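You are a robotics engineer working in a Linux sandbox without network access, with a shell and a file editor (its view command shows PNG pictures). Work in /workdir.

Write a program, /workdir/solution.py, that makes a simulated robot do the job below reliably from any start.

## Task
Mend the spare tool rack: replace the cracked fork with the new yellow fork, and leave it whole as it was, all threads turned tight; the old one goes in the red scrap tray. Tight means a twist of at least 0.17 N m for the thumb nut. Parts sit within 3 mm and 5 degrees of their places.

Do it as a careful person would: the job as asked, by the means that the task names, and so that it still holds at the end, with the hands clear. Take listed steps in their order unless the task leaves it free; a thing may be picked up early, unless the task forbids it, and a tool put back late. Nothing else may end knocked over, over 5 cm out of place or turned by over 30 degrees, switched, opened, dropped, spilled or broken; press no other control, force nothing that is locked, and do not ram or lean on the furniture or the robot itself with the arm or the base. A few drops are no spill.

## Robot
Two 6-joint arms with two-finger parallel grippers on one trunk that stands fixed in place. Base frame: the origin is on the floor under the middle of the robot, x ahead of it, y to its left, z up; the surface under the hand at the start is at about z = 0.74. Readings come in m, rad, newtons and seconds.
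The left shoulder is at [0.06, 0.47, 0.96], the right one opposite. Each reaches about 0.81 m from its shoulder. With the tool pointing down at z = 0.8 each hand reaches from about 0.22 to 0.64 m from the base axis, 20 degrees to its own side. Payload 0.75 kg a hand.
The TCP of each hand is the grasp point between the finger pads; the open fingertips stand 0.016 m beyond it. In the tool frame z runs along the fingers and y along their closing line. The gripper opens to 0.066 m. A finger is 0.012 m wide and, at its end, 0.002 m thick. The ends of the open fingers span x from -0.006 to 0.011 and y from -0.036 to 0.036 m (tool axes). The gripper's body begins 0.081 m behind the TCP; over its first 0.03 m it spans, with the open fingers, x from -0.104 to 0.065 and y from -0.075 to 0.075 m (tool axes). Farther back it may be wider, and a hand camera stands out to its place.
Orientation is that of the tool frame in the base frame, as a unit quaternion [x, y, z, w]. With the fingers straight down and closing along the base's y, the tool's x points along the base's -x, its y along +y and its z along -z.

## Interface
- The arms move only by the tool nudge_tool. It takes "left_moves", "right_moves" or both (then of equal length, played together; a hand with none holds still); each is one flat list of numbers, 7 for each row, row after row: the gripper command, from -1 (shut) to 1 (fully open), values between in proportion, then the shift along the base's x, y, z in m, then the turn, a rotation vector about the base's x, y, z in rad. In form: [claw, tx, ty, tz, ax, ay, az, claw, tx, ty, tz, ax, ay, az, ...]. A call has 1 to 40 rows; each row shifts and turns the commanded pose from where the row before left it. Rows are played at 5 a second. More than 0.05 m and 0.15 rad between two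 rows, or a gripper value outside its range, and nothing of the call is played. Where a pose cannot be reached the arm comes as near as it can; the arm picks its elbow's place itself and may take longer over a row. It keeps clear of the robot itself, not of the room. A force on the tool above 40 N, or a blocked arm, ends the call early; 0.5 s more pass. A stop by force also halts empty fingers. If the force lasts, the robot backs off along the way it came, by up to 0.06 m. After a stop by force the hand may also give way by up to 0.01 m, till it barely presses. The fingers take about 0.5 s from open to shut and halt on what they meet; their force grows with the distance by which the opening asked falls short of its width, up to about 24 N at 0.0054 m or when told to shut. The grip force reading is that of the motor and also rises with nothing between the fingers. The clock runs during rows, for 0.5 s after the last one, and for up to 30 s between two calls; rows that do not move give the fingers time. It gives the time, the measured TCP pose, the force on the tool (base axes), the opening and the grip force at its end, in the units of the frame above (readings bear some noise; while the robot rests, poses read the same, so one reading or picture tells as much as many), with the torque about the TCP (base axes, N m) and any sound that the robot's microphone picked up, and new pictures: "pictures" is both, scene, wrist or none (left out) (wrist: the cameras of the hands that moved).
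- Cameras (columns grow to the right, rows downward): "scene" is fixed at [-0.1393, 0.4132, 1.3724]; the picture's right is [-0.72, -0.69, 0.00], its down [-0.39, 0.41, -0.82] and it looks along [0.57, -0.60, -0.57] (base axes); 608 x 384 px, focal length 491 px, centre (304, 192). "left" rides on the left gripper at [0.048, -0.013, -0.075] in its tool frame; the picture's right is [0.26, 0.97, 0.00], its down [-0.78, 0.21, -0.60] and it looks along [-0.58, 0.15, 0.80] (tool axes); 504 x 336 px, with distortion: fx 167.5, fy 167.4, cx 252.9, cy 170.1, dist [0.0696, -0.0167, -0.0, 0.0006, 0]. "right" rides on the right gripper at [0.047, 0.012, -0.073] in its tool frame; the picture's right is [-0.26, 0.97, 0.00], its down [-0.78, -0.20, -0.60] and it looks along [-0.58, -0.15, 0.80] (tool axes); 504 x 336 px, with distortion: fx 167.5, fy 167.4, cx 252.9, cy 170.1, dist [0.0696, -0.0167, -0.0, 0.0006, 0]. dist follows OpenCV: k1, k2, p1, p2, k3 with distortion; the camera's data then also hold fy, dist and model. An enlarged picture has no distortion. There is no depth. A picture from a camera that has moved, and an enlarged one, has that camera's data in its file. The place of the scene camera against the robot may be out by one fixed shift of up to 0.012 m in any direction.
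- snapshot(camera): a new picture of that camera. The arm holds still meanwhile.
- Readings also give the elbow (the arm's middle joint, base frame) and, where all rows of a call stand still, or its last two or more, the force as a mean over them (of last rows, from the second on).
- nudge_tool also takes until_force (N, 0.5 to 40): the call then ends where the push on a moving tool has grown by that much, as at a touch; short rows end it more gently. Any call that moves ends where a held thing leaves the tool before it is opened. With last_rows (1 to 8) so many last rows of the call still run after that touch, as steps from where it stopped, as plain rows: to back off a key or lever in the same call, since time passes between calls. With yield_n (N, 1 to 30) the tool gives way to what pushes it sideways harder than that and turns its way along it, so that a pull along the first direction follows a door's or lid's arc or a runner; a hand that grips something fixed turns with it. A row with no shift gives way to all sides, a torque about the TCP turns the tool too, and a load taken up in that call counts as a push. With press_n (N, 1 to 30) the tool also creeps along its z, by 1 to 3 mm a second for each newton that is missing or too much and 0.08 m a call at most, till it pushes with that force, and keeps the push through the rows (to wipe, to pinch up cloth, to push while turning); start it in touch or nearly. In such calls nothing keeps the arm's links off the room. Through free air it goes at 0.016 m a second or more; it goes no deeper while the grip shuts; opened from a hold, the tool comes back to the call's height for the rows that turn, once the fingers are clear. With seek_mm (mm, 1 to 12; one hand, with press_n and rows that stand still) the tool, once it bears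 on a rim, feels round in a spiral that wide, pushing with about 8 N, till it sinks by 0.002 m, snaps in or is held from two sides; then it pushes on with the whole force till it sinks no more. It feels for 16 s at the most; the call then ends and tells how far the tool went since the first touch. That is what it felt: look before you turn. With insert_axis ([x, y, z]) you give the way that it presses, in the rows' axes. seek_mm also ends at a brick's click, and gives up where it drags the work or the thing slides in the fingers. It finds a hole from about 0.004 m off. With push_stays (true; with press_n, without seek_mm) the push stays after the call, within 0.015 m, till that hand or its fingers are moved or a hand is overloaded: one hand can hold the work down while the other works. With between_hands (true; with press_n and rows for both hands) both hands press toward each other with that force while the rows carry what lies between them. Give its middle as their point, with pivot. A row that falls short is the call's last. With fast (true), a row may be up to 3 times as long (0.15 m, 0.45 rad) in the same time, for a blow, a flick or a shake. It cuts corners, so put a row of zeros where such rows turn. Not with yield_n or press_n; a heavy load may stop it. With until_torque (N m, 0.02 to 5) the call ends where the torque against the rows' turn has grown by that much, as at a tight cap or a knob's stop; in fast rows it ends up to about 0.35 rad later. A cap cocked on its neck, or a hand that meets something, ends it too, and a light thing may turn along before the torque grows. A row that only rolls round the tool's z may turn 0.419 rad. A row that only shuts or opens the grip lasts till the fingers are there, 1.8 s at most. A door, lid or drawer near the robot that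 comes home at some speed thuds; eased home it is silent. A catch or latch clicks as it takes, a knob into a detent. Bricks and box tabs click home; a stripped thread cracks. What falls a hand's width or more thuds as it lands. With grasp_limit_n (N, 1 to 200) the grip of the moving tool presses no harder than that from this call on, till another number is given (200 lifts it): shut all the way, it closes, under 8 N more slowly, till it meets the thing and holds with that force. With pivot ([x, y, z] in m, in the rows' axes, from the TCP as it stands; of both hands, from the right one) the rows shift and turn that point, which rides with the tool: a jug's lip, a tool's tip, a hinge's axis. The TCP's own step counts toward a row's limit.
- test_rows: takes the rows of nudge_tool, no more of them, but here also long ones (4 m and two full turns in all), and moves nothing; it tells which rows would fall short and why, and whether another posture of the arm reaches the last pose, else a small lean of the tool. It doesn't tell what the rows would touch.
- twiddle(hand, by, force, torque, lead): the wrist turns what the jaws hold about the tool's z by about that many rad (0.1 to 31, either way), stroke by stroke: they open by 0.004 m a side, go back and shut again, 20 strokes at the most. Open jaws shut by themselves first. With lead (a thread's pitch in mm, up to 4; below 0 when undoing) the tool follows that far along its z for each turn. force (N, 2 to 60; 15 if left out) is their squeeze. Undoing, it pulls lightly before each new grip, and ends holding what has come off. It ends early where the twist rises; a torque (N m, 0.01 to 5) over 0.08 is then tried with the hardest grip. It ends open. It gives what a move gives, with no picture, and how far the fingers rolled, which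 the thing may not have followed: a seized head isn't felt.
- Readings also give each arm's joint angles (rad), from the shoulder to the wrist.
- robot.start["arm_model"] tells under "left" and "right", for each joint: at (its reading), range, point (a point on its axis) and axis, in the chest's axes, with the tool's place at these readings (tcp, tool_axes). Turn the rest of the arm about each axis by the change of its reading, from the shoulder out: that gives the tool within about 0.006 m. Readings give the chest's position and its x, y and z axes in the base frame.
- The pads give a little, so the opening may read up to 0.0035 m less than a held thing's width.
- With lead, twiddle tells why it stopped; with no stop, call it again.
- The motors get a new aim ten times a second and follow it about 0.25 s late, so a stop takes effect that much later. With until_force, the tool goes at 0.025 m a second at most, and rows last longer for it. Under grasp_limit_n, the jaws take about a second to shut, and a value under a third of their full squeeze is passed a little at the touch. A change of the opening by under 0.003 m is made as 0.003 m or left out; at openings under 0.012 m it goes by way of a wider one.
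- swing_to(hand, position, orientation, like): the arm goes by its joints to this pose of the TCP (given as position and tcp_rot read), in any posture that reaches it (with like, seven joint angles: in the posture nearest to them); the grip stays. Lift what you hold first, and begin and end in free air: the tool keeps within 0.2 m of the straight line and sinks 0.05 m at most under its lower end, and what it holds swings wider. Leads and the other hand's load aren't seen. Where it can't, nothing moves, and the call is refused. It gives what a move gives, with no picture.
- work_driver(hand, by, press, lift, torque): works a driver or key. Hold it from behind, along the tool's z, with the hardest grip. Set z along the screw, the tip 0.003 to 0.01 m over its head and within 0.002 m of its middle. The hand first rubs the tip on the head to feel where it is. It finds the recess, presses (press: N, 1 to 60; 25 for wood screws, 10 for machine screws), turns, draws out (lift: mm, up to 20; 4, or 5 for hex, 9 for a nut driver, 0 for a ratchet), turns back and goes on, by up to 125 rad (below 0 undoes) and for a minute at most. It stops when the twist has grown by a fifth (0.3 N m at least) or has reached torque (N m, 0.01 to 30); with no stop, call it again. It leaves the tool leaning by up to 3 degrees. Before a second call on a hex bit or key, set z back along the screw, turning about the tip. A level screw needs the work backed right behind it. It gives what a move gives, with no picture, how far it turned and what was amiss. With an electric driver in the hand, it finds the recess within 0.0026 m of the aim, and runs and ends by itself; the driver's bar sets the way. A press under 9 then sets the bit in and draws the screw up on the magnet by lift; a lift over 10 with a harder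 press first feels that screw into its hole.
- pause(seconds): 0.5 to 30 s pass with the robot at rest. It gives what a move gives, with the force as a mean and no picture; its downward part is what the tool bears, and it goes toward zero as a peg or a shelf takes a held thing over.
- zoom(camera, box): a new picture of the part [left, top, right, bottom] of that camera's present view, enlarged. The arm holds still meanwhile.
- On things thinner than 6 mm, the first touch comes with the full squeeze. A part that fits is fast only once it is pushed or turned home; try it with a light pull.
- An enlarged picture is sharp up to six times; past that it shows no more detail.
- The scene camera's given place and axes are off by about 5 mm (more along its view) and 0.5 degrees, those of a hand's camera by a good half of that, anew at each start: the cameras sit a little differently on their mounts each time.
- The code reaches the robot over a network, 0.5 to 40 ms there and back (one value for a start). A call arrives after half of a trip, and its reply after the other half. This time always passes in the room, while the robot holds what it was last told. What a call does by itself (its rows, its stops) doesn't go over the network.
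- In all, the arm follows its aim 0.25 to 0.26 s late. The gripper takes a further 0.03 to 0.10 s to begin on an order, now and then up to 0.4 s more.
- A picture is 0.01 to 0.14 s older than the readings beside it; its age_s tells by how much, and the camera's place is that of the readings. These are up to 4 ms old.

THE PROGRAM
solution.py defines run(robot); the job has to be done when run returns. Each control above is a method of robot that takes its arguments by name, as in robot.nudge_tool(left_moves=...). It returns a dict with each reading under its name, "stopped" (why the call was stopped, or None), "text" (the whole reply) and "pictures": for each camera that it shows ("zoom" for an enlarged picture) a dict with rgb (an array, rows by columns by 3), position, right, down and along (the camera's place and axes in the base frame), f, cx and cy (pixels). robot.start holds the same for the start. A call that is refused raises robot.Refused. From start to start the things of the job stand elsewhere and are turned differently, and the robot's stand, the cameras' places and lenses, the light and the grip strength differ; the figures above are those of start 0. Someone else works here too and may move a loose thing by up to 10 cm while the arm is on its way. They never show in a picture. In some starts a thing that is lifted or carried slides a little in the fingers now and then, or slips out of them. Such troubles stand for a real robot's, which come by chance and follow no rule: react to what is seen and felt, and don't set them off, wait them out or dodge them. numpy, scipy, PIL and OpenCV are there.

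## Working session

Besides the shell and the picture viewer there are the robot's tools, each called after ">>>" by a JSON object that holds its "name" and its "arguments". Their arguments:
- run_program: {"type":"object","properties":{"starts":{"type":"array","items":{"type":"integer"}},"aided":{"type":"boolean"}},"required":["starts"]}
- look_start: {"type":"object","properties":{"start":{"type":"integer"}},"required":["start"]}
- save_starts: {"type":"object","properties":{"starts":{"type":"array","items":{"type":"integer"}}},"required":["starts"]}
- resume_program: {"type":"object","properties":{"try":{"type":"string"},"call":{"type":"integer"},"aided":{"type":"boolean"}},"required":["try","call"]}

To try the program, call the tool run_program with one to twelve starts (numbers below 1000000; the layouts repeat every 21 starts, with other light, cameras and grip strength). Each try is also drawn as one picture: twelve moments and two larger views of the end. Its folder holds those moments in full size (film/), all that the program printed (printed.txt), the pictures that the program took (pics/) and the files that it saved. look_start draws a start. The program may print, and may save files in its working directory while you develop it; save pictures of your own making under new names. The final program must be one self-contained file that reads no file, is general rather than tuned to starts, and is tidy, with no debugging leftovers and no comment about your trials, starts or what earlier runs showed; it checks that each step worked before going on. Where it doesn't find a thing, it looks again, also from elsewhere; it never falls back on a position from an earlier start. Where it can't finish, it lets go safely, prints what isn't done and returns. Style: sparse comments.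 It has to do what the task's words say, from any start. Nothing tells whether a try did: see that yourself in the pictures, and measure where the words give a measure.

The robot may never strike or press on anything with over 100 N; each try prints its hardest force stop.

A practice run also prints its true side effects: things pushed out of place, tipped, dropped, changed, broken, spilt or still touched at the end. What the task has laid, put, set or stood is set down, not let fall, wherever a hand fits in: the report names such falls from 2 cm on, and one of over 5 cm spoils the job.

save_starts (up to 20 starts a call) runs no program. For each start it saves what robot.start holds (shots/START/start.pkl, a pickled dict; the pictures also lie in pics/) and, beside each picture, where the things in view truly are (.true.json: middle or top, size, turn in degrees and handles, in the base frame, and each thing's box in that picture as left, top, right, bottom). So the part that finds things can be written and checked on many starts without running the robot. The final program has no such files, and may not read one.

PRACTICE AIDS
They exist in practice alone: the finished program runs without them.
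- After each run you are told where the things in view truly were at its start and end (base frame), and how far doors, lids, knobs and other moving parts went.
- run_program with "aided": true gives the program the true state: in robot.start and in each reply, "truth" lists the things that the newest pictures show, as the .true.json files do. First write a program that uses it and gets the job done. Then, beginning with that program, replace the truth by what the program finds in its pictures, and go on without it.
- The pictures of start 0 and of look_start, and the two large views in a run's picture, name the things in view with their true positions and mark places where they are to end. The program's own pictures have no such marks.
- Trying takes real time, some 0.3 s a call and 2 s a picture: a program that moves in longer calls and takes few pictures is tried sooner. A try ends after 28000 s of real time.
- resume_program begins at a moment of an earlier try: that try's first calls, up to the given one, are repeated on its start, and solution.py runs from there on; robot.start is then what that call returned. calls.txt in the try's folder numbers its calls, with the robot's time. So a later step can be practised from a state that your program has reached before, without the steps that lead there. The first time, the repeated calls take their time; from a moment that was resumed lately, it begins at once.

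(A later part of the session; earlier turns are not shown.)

```bash
cd /workdir; grep -v 'ready\|turned' runs/020*/log.txt | cut -c1-200
```

```text
    measure 159 thumb nut 0.78 [-2.5 -0.6 -3.1] [ 0.1 -0.4  0. ]
    measure 160 thumb nut 0.80 [ 0.2  0.1 -0.4] [ 0.  -0.1  0. ]
    measure 163 thumb nut 0.95 [ 1.7  0.8 -2. ] [-0.8  1.1  0. ]
166   366 set True  [ 1.9 -1.8  1. ] [-0.3 -0.4  0.2] w19.4
    measure 170 thumb nut 1.00 [-0.  -0.7 -0.7] [-0.  -0.   0.1]
170   370 lies      [ 0.1  1.5 27.6] [ 0.3 -0.1 -0.3] w34.6 | [-183.3   79.4  -97.9] [  -0.     0.  -159.7] | ['[-181.   77.  -98.] yaw 147 tilt 0']
    look 174 0.67 [-1.1 -0.2 -0.8] [ 0.2 -0.2  0.1]
    look 177 0.65 [-1.  -0.6 -0.4] [-0.1  0.1 -0.2]
    look 179 0.68 [-0.1  0.4 -0.8] [0. 0. 0.]
    look 181 0.72 [-0.3  0.2 -0.5] [-0.   0.1 -0.1]
    look 183 0.60 [ 0.6 -0.1 -0. ] [ 0.   0.  -0.1]
    look 185 0.57 [ 0.5 -0.5  0.8] [ 0.  -0.1 -0.1]
    look 188 0.63 [0.5 0.6 0.7] [ 0.1  0.1 -0.2]
189   437 plan (4, np.float64(-30.0), 90.0, np.float64(0.0)) [0. 0. 0.] [0. 0. 0.] w34.6
    look 193 0.77 [ 0.1  0.9 -0.1] [0.2 0.1 0. ]
    look 196 0.71 [0.2 0.1 0.3] [0. 0. 0.]
left hand: stopped in row 26 (left hand): the held thing left the tool; the commanded pose is now the measured one
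    look 222 0.78 [-0.   0.3 -0.2] [ 0.1  0.1 -0. ]
    look 226 0.73 [0.1 0.2 0.4] [ 0.1 -0.  -0. ]
236   634 pulled    [-0.2 -0.1  0.1] [0.  0.1 0.2] w19.4 | [  0.  -22.   30.2] [0. 0. 0.] | ['[  0. -22.  26.] yaw 127 tilt 0']
241   648 pulled    [-0.5 -0.1  0.2] [-0.   0.2  0.2] w19.4 | [  0.  -22.   30.2] [0. 0. 0.] | ['[  0. -22.  26.] yaw -52 tilt 0']
249   666 pulled    [-0.4  0.   0.2] [0.  0.1 0.3] w19.4 | [  0.  -22.   30.2] [0. 0. 0.] | ['[  0. -22.  27.] yaw 128 tilt 0']
256   684 pulled    [-0.2 -0.1  0.1] [0.  0.1 0.3] w19.4 | [  0.  -22.   30.2] [0. 0. 0.] | ['[  0. -22.  27.] yaw -52 tilt 0']
263   701 pulled    [-0.5 -0.1  0.2] [-0.1  0.1  0. ] w19.4 | [  0.  -22.   30.2] [0. 0. 0.] | ['[  0. -22.  28.] yaw 127 tilt 0']
271   720 pulled    [-0.5 -0.1  0.3] [0.1 0.2 0. ] w19.4 | [  0.  -22.   30.2] [0. 0. 0.] | ['[  0. -22.  28.] yaw -52 tilt 0']
279   739 pulled    [-0.4  0.   0.1] [0.1 0.  0.2] w19.4 | [  0.  -22.   30.2] [0. 0. 0.] | ['[  0. -22.  29.] yaw 128 tilt 0']
286   756 pulled    [-0.5  0.   0.2] [0.  0.2 0. ] w19.4 | [  0.  -22.   30.2] [0. 0. 0.] | ['[  0. -22.  29.] yaw -52 tilt 0']
left hand: stopped in row 4 (left hand): the held thing left the tool; the commanded pose is now the measured one
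295   776 pulled    [-1.7 -0.7  5.5] [-0.1  0.4 -0.1] w0.0 | [  0.  -22.   30.2] [0. 0. 0.] | ['[  0. -22.  30.] yaw 131 tilt 0']
301   792 pulled    [-0.1 -0.4  8.5] [-0.1 -0.1  0.2] w19.4 | [  0.  -22.   30.2] [0. 0. 0.] | ['[  0. -22.  39.] yaw -52 tilt 1']
303   795 lift      [ 0.4 -0.3  4.4] [-0.2 -0.1  0.2] w19.4
    measure 304 thumb nut 0.83 [-0.6 -0.6  0.3] [ 0. -0. -0.]
304   795 held      [1.  0.2 4.7] [-0.2 -0.2  0.1] w19.4 | [  0.2 -22.8  59.4] [-0.3 -0.3  0.2] | ['[  0. -22.  59.] yaw -52 tilt 1']
    measure 307 thumb nut 0.98 [-0.2  0.8 -1.1] [-1.2  0.6  0. ]
310   809 set True  [ 1.6 -1.5  1.7] [-0.6 -0.3  0. ] w19.2
    measure 314 thumb nut 1.00 [-0.   1.4 -0.8] [ 0.   0.  -0.1]
314   813 lies      [ 0.1 -0.6 30.5] [-0.8 -0.1  0.1] w34.3 | [-183.   139.8  -97.2] [  0.    0.  -20.2] | ['[-183.  140.  -98.] yaw -73 tilt 0']
    look 318 0.73 [ 0.3 -0.3  0.1] [ 0.  -0.  -0.1]
    look 321 0.73 [0.5 0.2 0.2] [ 0.   0.1 -0. ]
    look 326 0.69 [ 0.5  0.3 -0. ] [ 0.1  0.  -0. ]
329   835 down      [-1.1  1.8  4. ] [ 0.2 -0.1  0.1] w65.6 | [ 0.  0. 13.] [0. 0. 0.] | ['[ 0.  0. 15.] yaw -180 tilt 3']
    look 334 0.67 [0.2 0.4 0.1] [0.1 0.1 0. ]
    look 341 0.69 [0.2 0.  0.1] [-0.  -0.1 -0. ]
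348   858 down      [-0.5  1.1  0.2] [ 0.1 -0.2 -0.2] w65.9 | [ 0.  0. 13.] [0. 0. 0.] | ['[ 0.  0. 13.] yaw -180 tilt 0']
352   864 lift      [ 0.3 -0.4 -1.1] [ 0.1 -0.  -0.2] w61.0
    measure 353 clamp strip 0.89 [-4.8  0.6  6.8] [-0.4 -6.2 -0.1]
353   864 held      [ 0.6 -0.4 -0.9] [ 0.1  0.1 -0.3] w61.0 | [-4.1 -0.5 48.8] [-0.4 -6.1 -0.4] | ['[ 0.  0. 42.] yaw -180 tilt 0']
    measure 357 clamp strip 0.92 [ 3.8 -0.2 -8.4] [-0.6  9.3 -0.4]
360   881 set True  [0.8 0.5 0.4] [ 0.3 -0.1  0.1] w61.0
    measure 364 clamp strip 0.71 [ 0.  -2.9 -0.4] [-0.  -0.   0.4]
364   886 lies      [-0.2  2.4 26.2] [ 0.5 -0.   0. ] w65.9 | [-184.3    3.2 -101. ] [  -0.     0.1 -179.5] | ['[-182.    3. -101.] yaw 0 tilt 0']
left hand: stopped in row 21 (left hand): the force on the tool passed its limit at 40 N (the readings are from after the stop); the commanded pose is now the measured one
    look 370 0.62 [0.1 0.1 0.3] [-0.   0.1 -0.1]
    look 373 0.58 [ 0.3 -0.   0.3] [-0.  -0.  -0.1]
    look 377 0.76 [-0.2  0.2  0.1] [-0.   0.1  0. ]
384   914 down      [0.7 0.2 1.8] [-0.1 -0.4 -0.2] w65.9 | [-18.    0.    4.5] [0. 0. 0.] | ['[-17.   1.   4.] yaw 0 tilt 0']
388   920 lift      [-0.1 -0.7 -2.4] [ 0.1 -0.  -0.2] w63.2
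    measure 389 cracked fork 0.88 [ 0.5  0.3 -2.3] [0.3 0.9 0.1]
389   920 held      [-0.1 -0.3 -2.1] [ 0.1  0.  -0.2] w63.2 | [-17.6  -0.6  39.2] [ 0.4  0.9 -0.1] | ['[-18.   0.  41.] yaw 0 tilt 0']
    measure 392 cracked fork 0.85 [-1.4 -0.3  1.6] [-1.1 -0.1 -0.5]
395   934 set True  [ 0.6 -0.   0.3] [ 0.  -0.2 -0.2] w63.2
    measure 399 cracked fork 0.96 [ 0.5  1.2 -0.1] [0.2 0.1 0.9]
399   938 lies      [-1.1  0.8 24.2] [ 0.4  0.4 -0.2] w65.9 | [-149.9 -106.4  -99.9] [ 0.1  0.1 40.7] | ['[-149. -107. -101.] yaw 41 tilt 0']
    look 402 0.65 [ 0.5 -0.1  0.8] [ 0.  -0.1 -0.1]
    look 405 0.65 [0.1 0.  0.3] [-0.  -0.  -0.1]
```

```bash
cd /workdir && ls && wc -l src/*.py
```

```text
build.py
mk.sh
mont.py
ov.py
pic.py
pics
res.py
runs
shots
solution.py
src
start0
truths.txt
  139 src/arm.py
   26 src/dbg.py
   27 src/dev.py
  124 src/eye.py
   55 src/find.py
   46 src/head.py
  382 src/job.py
   30 src/kin.py
   15 src/mock.py
   60 src/model.py
   10 src/ovl.py
   96 src/plan.py
  270 src/vis.py
  215 src/world.py
 1495 total
```

```bash
cd /workdir && cat src/vis.py src/model.py
```

```text
import cv2
import numpy as np
from scipy.ndimage import map_coordinates
from scipy.spatial import ConvexHull
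from scipy.spatial.transform import Rotation as Rot

MM = 0.001
UNKNOWN, YELLOW, ORANGE, BRASS, DARK, WHITE, STEEL, TABLE, FINGER, RED = range(10)
# Look of each material: yellowness, log brightness, and how far that brightness can be trusted.
LOOKS = np.array([[.2, 0, 0], [1.05, .5, .7], [.95, .2, .6], [1., -.1, .5], [.05, -.9, 1], [0, .5, .8],
                  [.2, -.1, .4], [.35, 0, .8], [.05, -1.4, 1], [.6, -.1, .5]])


def pose(R=None, p=(0, 0, 0)):
    T = np.eye(4)
    T[:3, 3] = p
    if R is not None:
        T[:3, :3] = R
    return T


def shift(x=0., y=0., z=0.):
    return pose(None, (x, y, z))


def turn(x=0., y=0., z=0.):
    return pose(cv2.Rodrigues(np.array([x, y, z], float))[0])


def twist(v):
    return pose(turn(*v[3:])[:3, :3], v[:3])


def untwist(T):
    return np.r_[T[:3, 3], Rot.from_matrix(T[:3, :3]).as_rotvec()]


def inv(T):
    return pose(T[:3, :3].T, -T[:3, :3].T @ T[:3, 3])


def apply(T, P):
    return np.asarray(P) @ T[:3, :3].T + T[:3, 3]


def spread_of(*sigmas):
    return np.diag(np.square(sigmas))


class Mesh:
    """Closed surface of flat faces, wound anticlockwise as seen from outside; given in mm."""

    def __init__(self, verts, faces, look, trust=1.):
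        self.verts, self.faces, self.look, self.trust = np.array(verts, float) * MM, faces, look, trust
        self.centres = np.array([self.verts[f].mean(0) for f in faces])
        n = np.array([np.cross(self.verts[f], self.verts[np.roll(f, -1)]).sum(0) for f in faces])
        self.normals = n / np.linalg.norm(n, axis=1)[:, None]
        owner = {(a, b): k for k, f in enumerate(faces) for a, b in zip(f, np.roll(f, -1))}
        self.edges = np.array([(a, b, k, owner[b, a]) for (a, b), k in owner.items() if (b, a) in owner])


def loft(rings, look, trust=1.):
    n, m = len(rings[0]), len(rings)
    faces = [list(range(n))[::-1], list(range(n * (m - 1), n * m))]
    faces += [[j * n + i, j * n + (i + 1) % n, (j + 1) * n + (i + 1) % n, (j + 1) * n + i]
              for j in range(m - 1) for i in range(n)]
    return Mesh(np.concatenate(rings), faces, look, trust)


def prism(outline, z0, z1, look, trust=1.):
    return loft([[(x, y, z) for x, y in outline] for z in (z0, z1)], look, trust)


def box(x0, x1, y0, y1, z0, z1, look, trust=1.):
    return prism([(x0, y0), (x1, y0), (x1, y1), (x0, y1)], z0, z1, look, trust)


def lathe(profile, look, trust=1., n=20, at=(0, 0)):
    a = np.arange(n) * 2 * np.pi / n
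    return loft([np.c_[at[0] + r * np.cos(a), at[1] + r * np.sin(a), np.full(n, z)] for r, z in profile], look, trust)


def hull(points, look, trust=1.):
    P = np.array(points, float)
    H = ConvexHull(P)
    faces = [list(f if np.cross(P[f[1]] - P[f[0]], P[f[2]] - P[f[0]]) @ e[:3] > 0 else f[::-1])
             for f, e in zip(H.simplices, H.equations)]
    return Mesh(P, faces, look, trust)


class View:
    """An undistorted picture with the camera's reported pose."""

    def __init__(self, pic):
        self.rgb, self.f = np.asarray(pic['rgb']), pic['f']
        self.c = np.array([pic['cx'], pic['cy']]) - .5
        if pic.get('dist') is not None:
            K = np.array([[self.f, 0, self.c[0]], [0, pic.get('fy', self.f), self.c[1]], [0, 0, 1]])
            new = np.array([[self.f, 0, self.c[0]], [0, self.f, self.c[1]], [0, 0, 1]])
            self.rgb = cv2.undistort(self.rgb, K, np.array(pic['dist'], float), None, new)
        axes = np.array([pic['right'], pic['down'], pic['along']], float).T
        self.T = pose(Rot.from_matrix(axes).as_matrix(), pic['position'])
        self.h, self.w = self.rgb.shape[:2]
        im = cv2.GaussianBlur(self.rgb.astype(np.float32), (0, 0), .8)
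        light = im.mean(2) + 14
        self.yellow = ((im[..., 0] + im[..., 1]) / 2 - im[..., 2]) / light
        self.red = (im[..., 0] - im[..., 1]) / light
        self.bright = np.log(light)

    def project(self, P):
        return self.f * P[..., :2] / np.maximum(P[..., 2:], 1e-3) + self.c

    def inside(self, uv, margin=2):
        return (uv > margin).all(-1) & (uv < (self.w - 1 - margin, self.h - 1 - margin)).all(-1)


def render(view, items):
    """Index and inverse depth of the nearest of the (mesh, pose in the camera) items at each pixel."""
    index = np.full((view.h, view.w), -1, np.int16)
    near = np.zeros((view.h, view.w), np.float32)
    xs, ys = (np.arange(view.w) - view.c[0]) / view.f, (np.arange(view.h) - view.c[1]) / view.f
    for k, (mesh, T) in enumerate(items):
        P = apply(T, mesh.verts)
        uv = view.project(P)
        if P[:, 2].max() < .01 or (uv.max(0) < 0).any() or (uv.min(0) > (view.w, view.h)).any():
            continue
        N = mesh.normals @ T[:3, :3].T
        d = (N * apply(T, mesh.centres)).sum(1)
        for j in np.flatnonzero(d < -1e-6):
            Q = P[mesh.faces[j]]
            if Q[:, 2].min() < .008:
                Q = clip_near(Q, .008)
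                if len(Q) < 3:
                    continue
            q = view.project(Q)
            x0, y0 = np.maximum(np.floor(q.min(0)).astype(int), 0)
            x1, y1 = np.minimum(np.ceil(q.max(0)).astype(int) + 1, (view.w, view.h))
            if x1 <= x0 or y1 <= y0:
                continue
            mask = np.zeros((y1 - y0, x1 - x0), np.uint8)
            cv2.fillPoly(mask, [np.round((q - (x0, y0)) * 16).astype(np.int32)], 1, shift=4)
            w = (N[j, 0] * xs[None, x0:x1] + N[j, 1] * ys[y0:y1, None] + N[j, 2]) / d[j]
            w = np.clip(w, 1 / Q[:, 2].max(), 1 / Q[:, 2].min())
            win = (mask > 0) & (w > near[y0:y1, x0:x1])
            near[y0:y1, x0:x1][win] = w[win]
            index[y0:y1, x0:x1][win] = k
    return index, near


def clip_near(Q, z):
    out = []
    for a, b in zip(Q, np.roll(Q, -1, 0)):
        if a[2] >= z:
            out.append(a)
        if (a[2] >= z) != (b[2] >= z):
            out.append(a + (b - a) * (z - a[2]) / (b[2] - a[2]))
    return np.array(out)


def outline(view, items, count, spacing=4.):
    """Visible outline points of the first count items: place, tangent, expected contrast, trust, item."""
    index, near = render(view, items)
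    looks = np.array([m.look for m, _ in items] + [UNKNOWN])
    hidden = cv2.dilate((looks[index] == FINGER).astype(np.uint8), np.ones((9, 9), np.uint8)) > 0
    rows = []
    for k, (mesh, T) in enumerate(items[:count]):
        if mesh.trust <= 0 or not (index == k).any():
            continue
        P = apply(T, mesh.verts)
        front = ((mesh.normals @ T[:3, :3].T) * apply(T, mesh.centres)).sum(1) < 0
        e = mesh.edges[front[mesh.edges[:, 2]] & ~front[mesh.edges[:, 3]]]
        e = e[np.minimum(P[e[:, 0], 2], P[e[:, 1], 2]) > .008]
        A, B = P[e[:, 0]], P[e[:, 1]]
        length = np.minimum(np.linalg.norm(view.project(A) - view.project(B), axis=1), 2000)
        n = np.diff(np.r_[0, np.round(np.cumsum(length) / spacing)]).astype(int)
        if not n.sum():
            continue
        i = np.repeat(np.arange(len(e)), n)
        t = np.concatenate([(np.arange(m) + .5) / m for m in n if m])[:, None]
        X = 1 / ((1 - t) / A[i, 2:] + t / B[i, 2:]) * ((1 - t) * A[i] / A[i, 2:] + t * B[i] / B[i, 2:])
        D = (B - A)[i] / np.linalg.norm((B - A)[i], axis=1)[:, None]
        uv, normal = image_line(view, X, D)
        ok = view.inside(uv, 5)
        X, D, uv, normal = X[ok], D[ok], uv[ok], normal[ok]
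        at = lambda image, s: image[tuple(np.round(uv + s * normal).astype(int).T[::-1])]
        ok = (at(index, -1.5) == k) & (at(index, 2.2) != k) & (at(near, 2.2) < 1 / (X[:, 2] * (1 - 5 / view.f)))
        ok &= looks[at(index, 2.2)] != mesh.look
        ok &= at(near, -1.5) < 1 / (X[:, 2] * (1 - 20 / view.f))
        if mesh.look != FINGER:
            ok &= ~at(hidden, 0)
        outer = LOOKS[looks[at(index, 2.2)]]
        contrast = LOOKS[mesh.look, :2] - outer[:, :2]
        contrast[:, 1] *= .7 * np.minimum(LOOKS[mesh.look, 2], outer[:, 2])
        if mesh.look in (FINGER, DARK):
            contrast[outer[:, 2] == 0] = (0, -.6)
        ok &= np.linalg.norm(contrast, axis=1) > .25
        rows.append(np.c_[X, D, contrast, np.full(len(X), mesh.trust), np.full(len(X), k)][ok])
    return np.concatenate(rows) if rows else np.zeros((0, 10))


def image_line(view, X, D):
    uv = view.project(X)
    t = view.project(X + 1e-4 * D) - uv
    t /= np.linalg.norm(t, axis=1)[:, None] + 1e-12
    return uv, np.c_[-t[:, 1], t[:, 0]]


def edge_scores(view, uv, normal, contrast, reach):
    s = np.arange(-reach - 1, reach + 2.)
    along = np.c_[normal[:, 1], -normal[:, 0]]
    pts = uv[:, None, None] + s[None, :, None, None] * normal[:, None, None] \
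        + np.array([-1.5, 0, 1.5])[None, None, :, None] * along[:, None, None]
    grid = [pts[..., 1], pts[..., 0]]
    unit = contrast / np.linalg.norm(contrast, axis=1)[:, None]
    line = sum(w * unit[:, i:i + 1] * map_coordinates(im, grid, order=1, mode='nearest').mean(2)
               for i, (w, im) in enumerate(((1, view.yellow), (.7, view.bright))))
    return s[1:-1], line[:, :-2] - line[:, 2:]


def find_edges(view, uv, normal, contrast, reach):
    s, score = edge_scores(view, uv, normal, contrast, reach)
    peak = (score[:, 1:-1] >= score[:, :-2]) & (score[:, 1:-1] >= score[:, 2:])
    j = 1 + np.argmax(peak * np.minimum(score[:, 1:-1], .35) * np.exp(-.5 * (s[1:-1] / (.8 * reach)) ** 2), 1)
    a, b, c = (score[np.arange(len(j)), j + o] for o in (-1, 0, 1))
    ok = (b >= a) & (b >= c) & (b > .06)
    return s[j] + np.clip(.5 * (a - c) / np.minimum(a - 2 * b + c, -1e-6), -.5, .5), ok * np.clip(b / .2, 0, 1)


def fit(views, parts, T, spread, others=(), reaches=(12, 6, 3), pivot=None):
    """Refine the pose T of a rigid group of (mesh, pose) parts, seen in (view, camera pose) pairs.

    spread is the prior's covariance about the pivot. Returns the pose, the share of the outline that lies
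    on an edge, and the covariance that is left."""
    pivot = np.eye(4) if pivot is None else pivot
    prior, G = T @ pivot, T @ pivot
    W = np.linalg.inv(spread)
    H, share = W, 0.
    for reach in reaches:
        seen = []
        for view, C in views:
            items = [(m, inv(C) @ G @ inv(pivot) @ L) for m, L in parts] + [(m, inv(C) @ L) for m, L in others]
            o = outline(view, items, len(parts))
            back = inv(G) @ C
            if len(o):
                seen.append((view, C, apply(back, o[:, :3]), o[:, 3:6] @ back[:3, :3].T, o[:, 6:8], o[:, 8]))
        if not seen:
            break
        for _ in range(2):
            found = []
            for view, C, X, D, contrast, trust in seen:
                A = inv(C) @ G
                uv, normal = image_line(view, apply(A, X), D @ A[:3, :3].T)
                s, w = find_edges(view, uv, normal, contrast, reach)
                found.append((uv + s[:, None] * normal, normal, w * trust))
            for width in (1., .6, .4, .4):
                H, g, hits, total = W.copy(), -W @ untwist(inv(prior) @ G), 0., 0.
                for (view, C, X, _, _, trust), (target, normal, w) in zip(seen, found):
                    A = inv(C) @ G
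                    P = apply(A, X)
                    r = ((target - view.project(P)) * normal).sum(1)
                    dP = view.f / P[:, 2:] * np.c_[normal, -(normal * P[:, :2]).sum(1) / P[:, 2]] @ A[:3, :3]
                    J = np.c_[dP, np.cross(X, dP)]
                    weight = w / (1 + (r / (width * reach * .5)) ** 2) ** 2 / 2.5 ** 2
                    H += J.T @ (J * weight[:, None])
                    g += J.T @ (weight * r)
                    hits += (trust * (w > 0) * (abs(r) < np.maximum(1.5, .0006 * view.f / P[:, 2]))).sum()
                    total += trust.sum()
                G = G @ twist(np.linalg.solve(H, g))
                share = hits / total
    return twist(untwist(G @ inv(pivot))), share, np.linalg.inv(H)
from vis import *

# Rack frame: origin between the studs of the middle fork on the rail's top, x to the back, z up.
PITCH, STUD_Y, SEAT_X, TABLE_Z, RAIL_Z = .1085, .022, -.057, -.105, .845
FORK_H, STRIP_H, NUT_H = .009, .008, .014


def fork_mesh(look):
    arc = [(-57 + 19 * np.cos(a), 19 * np.sin(a)) for a in np.linspace(np.pi / 2, .39, 6)]
    half = [(25, 32), (-62, 31.9), (-80, 31.4), (-98, 30.3), (-99.7, 28.5), (-99.7, 24), (-98, 22.3),
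            (-74.5, 16.1), (-62, 18.9)] + arc + [(-28, 6.1)]
    return prism(half + [(x, -y) for x, y in half[::-1]], 0, 9, look)


FORK, OLD_FORK = fork_mesh(YELLOW), fork_mesh(ORANGE)
STRIP = box(-9, 9, -31, 31, 0, 8, DARK, .7)
NUT = lathe([(6, 0), (6, 5), (11, 5.01), (11, 14)], BRASS, .7)
STUD = lathe([(2.8, 0), (2.8, 24), (1, 28)], STEEL, 0, 10)
RAIL = box(-33, 25, -154, 154, -99, 0, WHITE, .3)
BASE = box(-37.5, 32, -179, 179, -105, -99, DARK, .3)
HOLDER = [lathe([(15.4, 12), (8.6, 60)], STEEL, .3),
          lathe([(23, 9), (23, 12)], STEEL, .3),
          lathe([(18, -2), (18, 9)], STEEL, 0),
          lathe([(23, -5), (23, -2)], STEEL, 0),
          lathe([(12, -15), (12, -5)], STEEL, 0),
          lathe([(8, 60.5), (7.8, 64.6), (4, 64.61), (4, 74.5), (5.7, 76), (5.7, 79.3), (4, 81.6)], DARK, .5, 12),
          lathe([(17, -42), (17, -20)], DARK, .3),
          lathe([(5, -75), (5, -42)], BRASS, 0, 8)]
TABLE_TOP = box(-250, 60, -700, 350, -200, -105, TABLE, 0)
TRAY = [box(-79, 79, -61, 61, 0, 2, RED), box(-79, -75, -61, 61, 0, 25, RED), box(75, 79, -61, 61, 0, 25, RED),
        box(-79, 79, -61, -57, 0, 25, RED), box(-79, 79, 57, 61, 0, 25, RED)]


def station(y, fork=FORK, strip=True, nuts=(-1, 1), holder=True):
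    parts = [(STUD, shift(0, y + s * STUD_Y)) for s in (-1, 1) if s not in nuts]
    parts += [(NUT, shift(0, y + s * STUD_Y, FORK_H + STRIP_H)) for s in nuts]
    parts += [(fork, shift(0, y))] if fork else []
    parts += [(STRIP, shift(0, y, FORK_H))] if strip else []
    return parts + ([(m, shift(SEAT_X, y)) for m in HOLDER] if holder else [])


def rack_parts(**middle):
    return station(0, **middle) + station(PITCH) + station(-PITCH) + [(m, np.eye(4)) for m in (RAIL, BASE, TABLE_TOP)]


def finger_meshes(s):
    flip = lambda ring: [(x, s * y, z) for x, y, z in ring[::s]]
    tip = loft([flip([(-13.1, 3, -14), (13.4, 3, -14), (13.4, 15.9, -14), (-6, 14, -14)]),
                flip([(-2.1, 0, 15.9), (7.7, 0, 16), (7.7, 1.95, 16), (-2.1, 1.95, 15.9)])], FINGER)
    neck = [(-12.5, 3.3, -13), (13, 3.3, -13), (13, 15, -13), (-25, 6, -50), (17, 6, -38), (17, 27, -38), (-20, 25, -50)]
    root = [(-22, 6, -50), (-22, 26, -50)] + [(x, y, z) for x, z in ((18, -35), (28, -42), (28, -52), (20, -82), (-16, -82))
                                              for y in (4, 27)]
    return [tip] + [hull(flip(part), FINGER, 0) for part in (neck, root)]


FINGERS = {s: finger_meshes(s) for s in (-1, 1)}


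def fingers(width):
    return [(m, shift(-.003, s * width / 2, -.016)) for s in (-1, 1) for m in FINGERS[s]]
```

```bash
cd /workdir && cat src/arm.py src/eye.py
```

```text
import numpy as np
from scipy.spatial.transform import Rotation as Rot
from vis import *

UPPER, FOREARM, HAND = np.array([.06, 0, .3]), .3, .1997
LIMITS = np.array([[-3.0, 3.0], [-1.75, 1.17], [.5, 3.0], [-2.9, 2.9], [.15, 2.12], [-3.0, 3.0]])
STIFFNESS = np.array([43, 265, 227, 78, 37, 10.4])
LEVERS = np.array([.55, .55, .4, .2, .2, .05])
WRIST_TO_TOOL = turn(y=np.pi / 2)
OPEN = .066


class Trouble(Exception):
    pass


def between(A, B, t):
    v = Rot.from_matrix(B[:3, :3] @ A[:3, :3].T).as_rotvec()
    return pose(turn(*t * v)[:3, :3] @ A[:3, :3], A[:3, 3] + t * (B[:3, 3] - A[:3, 3]))


def gap(A, B):
    d = untwist(inv(A) @ B)
    return np.linalg.norm(d[:3]), np.linalg.norm(d[3:])


class Chain:
    def __init__(self, name):
        self.name, self.sign = name, -1 if name == 'left' else 1
        self.shoulder = np.array([.06, -.47 * self.sign, .96])

    def frames(self, q):
        s = self.sign
        steps = [turn(y=q[1]), shift(*UPPER) @ turn(y=q[2] - np.pi / 2), shift(FOREARM) @ turn(x=s * q[3]),
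                 turn(y=q[4]), turn(x=s * q[5])]
        out = [pose(None, self.shoulder) @ turn(z=s * q[0])]
        for step in steps:
            out.append(out[-1] @ step)
        return out

    def fk(self, q):
        return self.frames(q)[-1] @ shift(HAND) @ WRIST_TO_TOOL

    def torques(self, q, force, reach=HAND):
        """Joint torques of a force (base axes) that acts this far from the wrist."""
        F, s = self.frames(q), self.sign
        axes = [s * F[0][:3, 2], F[1][:3, 1], F[2][:3, 1], s * F[3][:3, 0], F[4][:3, 1], s * F[5][:3, 0]]
        return (np.cross(apply(F[5], (reach, 0, 0)) - np.array(F)[:, :3, 3], force) * axes).sum(1)

    def solve(self, T):
        v = T[:3, 3] - HAND * T[:3, 2] - self.shoulder
        upper, offset = np.linalg.norm(UPPER), np.arctan2(UPPER[0], UPPER[2])
        bend = np.arccos(np.clip((v @ v - upper ** 2 - FOREARM ** 2) / (2 * upper * FOREARM), -1, 1))
        rise = np.arctan2(v[2], np.hypot(*v[:2])) \
            + np.arctan2(FOREARM * np.sin(bend), upper + FOREARM * np.cos(bend))
        waist, lean, elbow = np.arctan2(v[1], v[0]), np.pi / 2 - rise - offset, bend + offset
        A = (inv(turn(z=waist) @ turn(y=lean + elbow - np.pi / 2)) @ T @ inv(WRIST_TO_TOOL))[:3, :3]
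        return np.array([self.sign * waist, lean, elbow, self.sign * np.arctan2(A[1, 0], -A[2, 0]),
                         np.arccos(np.clip(A[0, 0], -1, 1)), self.sign * np.arctan2(A[0, 1], A[0, 2])])


class Arm(Chain):
    """Steers an arm by its joints, making up for their sag and friction."""

    def __init__(self, rig, name):
        super().__init__(name)
        self.rig, self.claw, self.load = rig, 1., 0.
        self.trim = np.zeros((2, 6))
        self.note(rig.robot.start)
        self.cmd = self.q.copy()

    def note(self, reply):
        get = lambda key: reply[f'{self.name}_{key}']
        self.read = pose(Rot.from_quat(get('tcp_rot')).as_matrix(), get('position'))
        self.q, self.width, self.force = self.solve(self.read), get('width'), np.array(get('ft_force'))
        self.torque = np.array(get('torque'))

    def lag(self, q, way):
        """How far each joint stays beyond its command when it goes up (1), down (-1) or stands (0)."""
        lever = self.torques(q, (0, 0, -1), .1)
        middle = MM * (np.array([0, -2, 7, 0, 0, 0]) + np.array([0, 53, 0, 60, 30, 0]) * lever)
        half = MM * (np.array([2.3, 5, 9, 4, 5.5, 4.5]) + np.array([0, 30, 0, 0, 0, 0]) * abs(lever))
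        weight = self.torques(q, (0, 0, -self.load)) / STIFFNESS
        return middle + weight - way * half + (1 + way) / 2 * self.trim[0] + (1 - way) / 2 * self.trim[1]

    def swing(self, q):
        T = self.fk(q)
        self.rig.call('swing_to', hand=self.name, position=T[:3, 3].tolist(), like=np.insert(q, 2, 0).tolist(),
                      orientation=Rot.from_matrix(T[:3, :3]).as_quat().tolist())
        self.cmd = q.copy()

    def play(self, steps, **options):
        """Play (joint command, opening) steps; False if the robot stopped early."""
        rows, last = [], self.fk(self.cmd)
        for q, width in steps:
            T = self.fk(q)
            d, a = T[:3, 3] - last[:3, 3], Rot.from_matrix(T[:3, :3] @ last[:3, :3].T).as_rotvec()
            n = int(max(np.linalg.norm(d) / .048, np.linalg.norm(a) / .145)) + 1
            self.claw = self.claw if width is None else float(np.clip(2 * width / OPEN - 1, -1, 1))
            rows += [([self.claw, *np.round(d / n, 7), *np.round(a / n, 7)], q)] * n
            last = T
        for k in range(0, len(rows), 40):
            flat = [float(x) for row, _ in rows[k:k + 40] for x in row]
            reply = self.rig.call('nudge_tool', **{self.name + '_moves': flat}, pictures='none', **options)
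            self.cmd = rows[k:k + 40][-1][1].copy()
            if reply['stopped']:
                print(f'{self.name} hand: {reply["stopped"]}')
                self.swing(self.q - self.lag(self.q, 0))
                return False
        return True

    def steps(self, path, force=(0, 0, 0), slack=.0003):
        """Commands that take the joints along a path, and the way each joint last went."""
        out, q, way = [], self.q, np.zeros(6)
        for k, aim in enumerate(path):
            ahead = path[min(k + 2, len(path) - 1)] - q
            new = np.where((abs(ahead) * LEVERS > slack) | (way * ahead > 0), np.sign(ahead), 0)
            push = self.torques(aim, force) / STIFFNESS
            if k == 0:
                out.append((q - self.lag(q, new) + push, None))
            way, q = new, np.where(new * (aim - q) > 0, aim, q)
            out.append((q - self.lag(q, way) + push, None))
        return out, way

    def follow(self, path, rest=2, learn=0., force=(0, 0, 0), slack=.0003, width=None, **options):
        steps, way = self.steps(path, force, slack)
        first = [] if width is None else [(self.cmd, width)]
        done = self.play(first + steps + steps[-1:] * rest, **options)
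        if done:
            miss = np.clip(self.q - path[-1], -.012, .012)
            self.trim += learn * miss * [way > 0, way < 0]
        return done

    def grip(self, width, **options):
        self.play([(self.cmd, width)], **options)
        return self.width

    def relax(self):
        self.play([(self.q - self.lag(self.q, 0), None)])
from arm import *
from model import *

FULL, WIDE, TIPS = (20, 0, 484, 309), (60, 10, 444, 266), (170, 90, 340, 203)
TIP = shift(.003, 0, .016)
# What the motors' readings may be off by: the rack's pose, the joints' zeros, their give, and a local rest.
DOUBT = np.array([.02, .02, .006, .005, .005, .06] + [.03] * 6 + [.01, .05, .03, .03] + [.0006] * 3 + [.002] * 3)


def tool(p, azimuth=0, tilt=0):
    """Pose of the fingertips at p, the hand leaning by tilt toward -x turned by azimuth (degrees)."""
    return pose(None, p) @ turn(z=np.radians(azimuth)) @ turn(y=np.pi - np.radians(tilt))


class Hand(Arm):
    """An arm that learns from its camera where its fingertips truly are in the rack's frame."""

    def __init__(self, rig, name):
        super().__init__(rig, name)
        self.camera = inv(self.read) @ View(rig.robot.start['pictures'][name]).T
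        self.mount, self.base = inv(TIP) @ self.camera, np.eye(4)
        self.x, self.P, self.seen_at = np.zeros(len(DOUBT)), np.diag(DOUBT ** 2), self.q

    def tip_at(self, q, x=None):
        x = self.x if x is None else x
        give = np.r_[0, x[12:16], 0] * self.torques(q, (0, 0, -1), .1)
        return twist(x[:6]) @ self.base @ self.fk(q + x[6:12] + give) @ TIP @ twist(x[16:] * self.nearness(q))

    def nearness(self, q):
        return np.exp(-np.sum(np.square(q - self.seen_at)) / .3)

    @property
    def tip(self):
        return self.tip_at(self.q)

    def joints(self, T):
        """The joint readings that put the fingertips at T, or None."""
        aim = inv(twist(self.x[:6]) @ self.base)
        exact = self.solve(aim @ T @ inv(TIP))
        if exact[2] < LIMITS[2, 0] - .05:
            return None
        q = exact - self.x[6:12]
        for _ in range(2):
            q = q + exact - self.solve(aim @ self.tip_at(q) @ inv(TIP))
        return q if (q > LIMITS[:, 0]).all() and (q < LIMITS[:, 1]).all() else None

    def path(self, poses):
        out = [self.joints(T) for T in poses]
        if any(q is None for q in out):
            raise Trouble('a pose is out of reach')
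        return out

    def line(self, T, step=.02, start=None):
        start = self.tip if start is None else start
        d, a = gap(start, T)
        n = int(max(d / step, a / (6 * step))) + 1
        return [between(start, T, (k + 1) / n) for k in range(n)]

    def move(self, T, step=.02, **options):
        return self.follow(self.path(self.line(T, step)), **options)

    def settle(self, T, tolerance=.0008, point=(0, 0, 0), tries=6):
        """Move to T in free air until a point of the hand is within the tolerance."""
        miss = lambda: np.linalg.norm(apply(self.tip, point) - apply(T, point))
        for _ in range(tries):
            if miss() < tolerance and gap(self.tip, T)[1] < .012:
                break
            self.move(T, .006 if miss() < .03 else .02, learn=.5 if miss() < .03 else 0, slack=tolerance / 2)
        return miss()

    def look(self, box=WIDE):
        view = View(self.rig.robot.zoom(camera=self.name, box=list(box))['pictures']['zoom'])
        self.read = view.T @ inv(self.camera)
        self.q = self.solve(self.read)
        return view

    def calibrate(self):
        view, parts = self.look(TIPS), fingers(self.width)
        along = self.mount[:3, 2]
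        for seed in (0, .006, -.006, .012, -.012):
            K, share, _ = fit([(view, self.mount)], parts, pose(None, seed * along), spread_of(*[.005] * 3, *[.003] * 3),
                              reaches=(36, 24, 12, 6, 3, 3), pivot=self.mount)
            if share > .8:
                self.mount = inv(K) @ self.mount
                return True
        return False

    def jacobian(self, q):
        back = inv(self.tip_at(q))
        return np.array([untwist(back @ self.tip_at(q, self.x + 1e-5 * e)) / 1e-5 for e in np.eye(len(DOUBT))]).T

    def doubt(self, q):
        J = self.jacobian(q)
        return np.sqrt(np.diag(J @ self.P @ J.T) @ [1, 1, 1, .01, .01, .01])

    def locate(self, parts, held=(), view=None, least=.55):
        """Correct the hand's own pose by a picture of the rack; returns how well the picture fitted."""
        self.view = view = view or self.look()
        keep = np.r_[np.ones(16), np.full(6, .9 * self.nearness(self.q))]
        self.x, self.P = self.x * keep, self.P * np.outer(keep, keep) + np.diag((1 - keep ** 2) * DOUBT ** 2)
        self.seen_at = self.q
        T, J = self.tip, self.jacobian(self.q)
        S = J @ self.P @ J.T
        others = [(m, T @ L) for m, L in fingers(self.width) + list(held)]
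        for reaches in [(10, 5, 3)] * int(self.doubt(self.q) < .003) + [(30, 20, 12, 6, 3), (50, 36, 24, 16, 10, 6, 3)]:
            G, share, left = fit([(view, T @ self.mount)], parts, np.eye(4), S, others, reaches, T)
            if share > least:
                gain = self.P @ J.T @ np.linalg.inv(S)
                self.x = self.x + gain @ untwist(inv(T) @ inv(G) @ T)
                self.P = self.P - gain @ (S - left) @ gain.T
                break
        return share


class Rig:
    def __init__(self, robot):
        self.robot = robot
        self.hands = [Hand(self, name) for name in ('left', 'right')]

    def call(self, control, **arguments):
        self.reply = getattr(self.robot, control)(**arguments)
        for hand in self.hands:
            hand.note(self.reply)
        return self.reply
```

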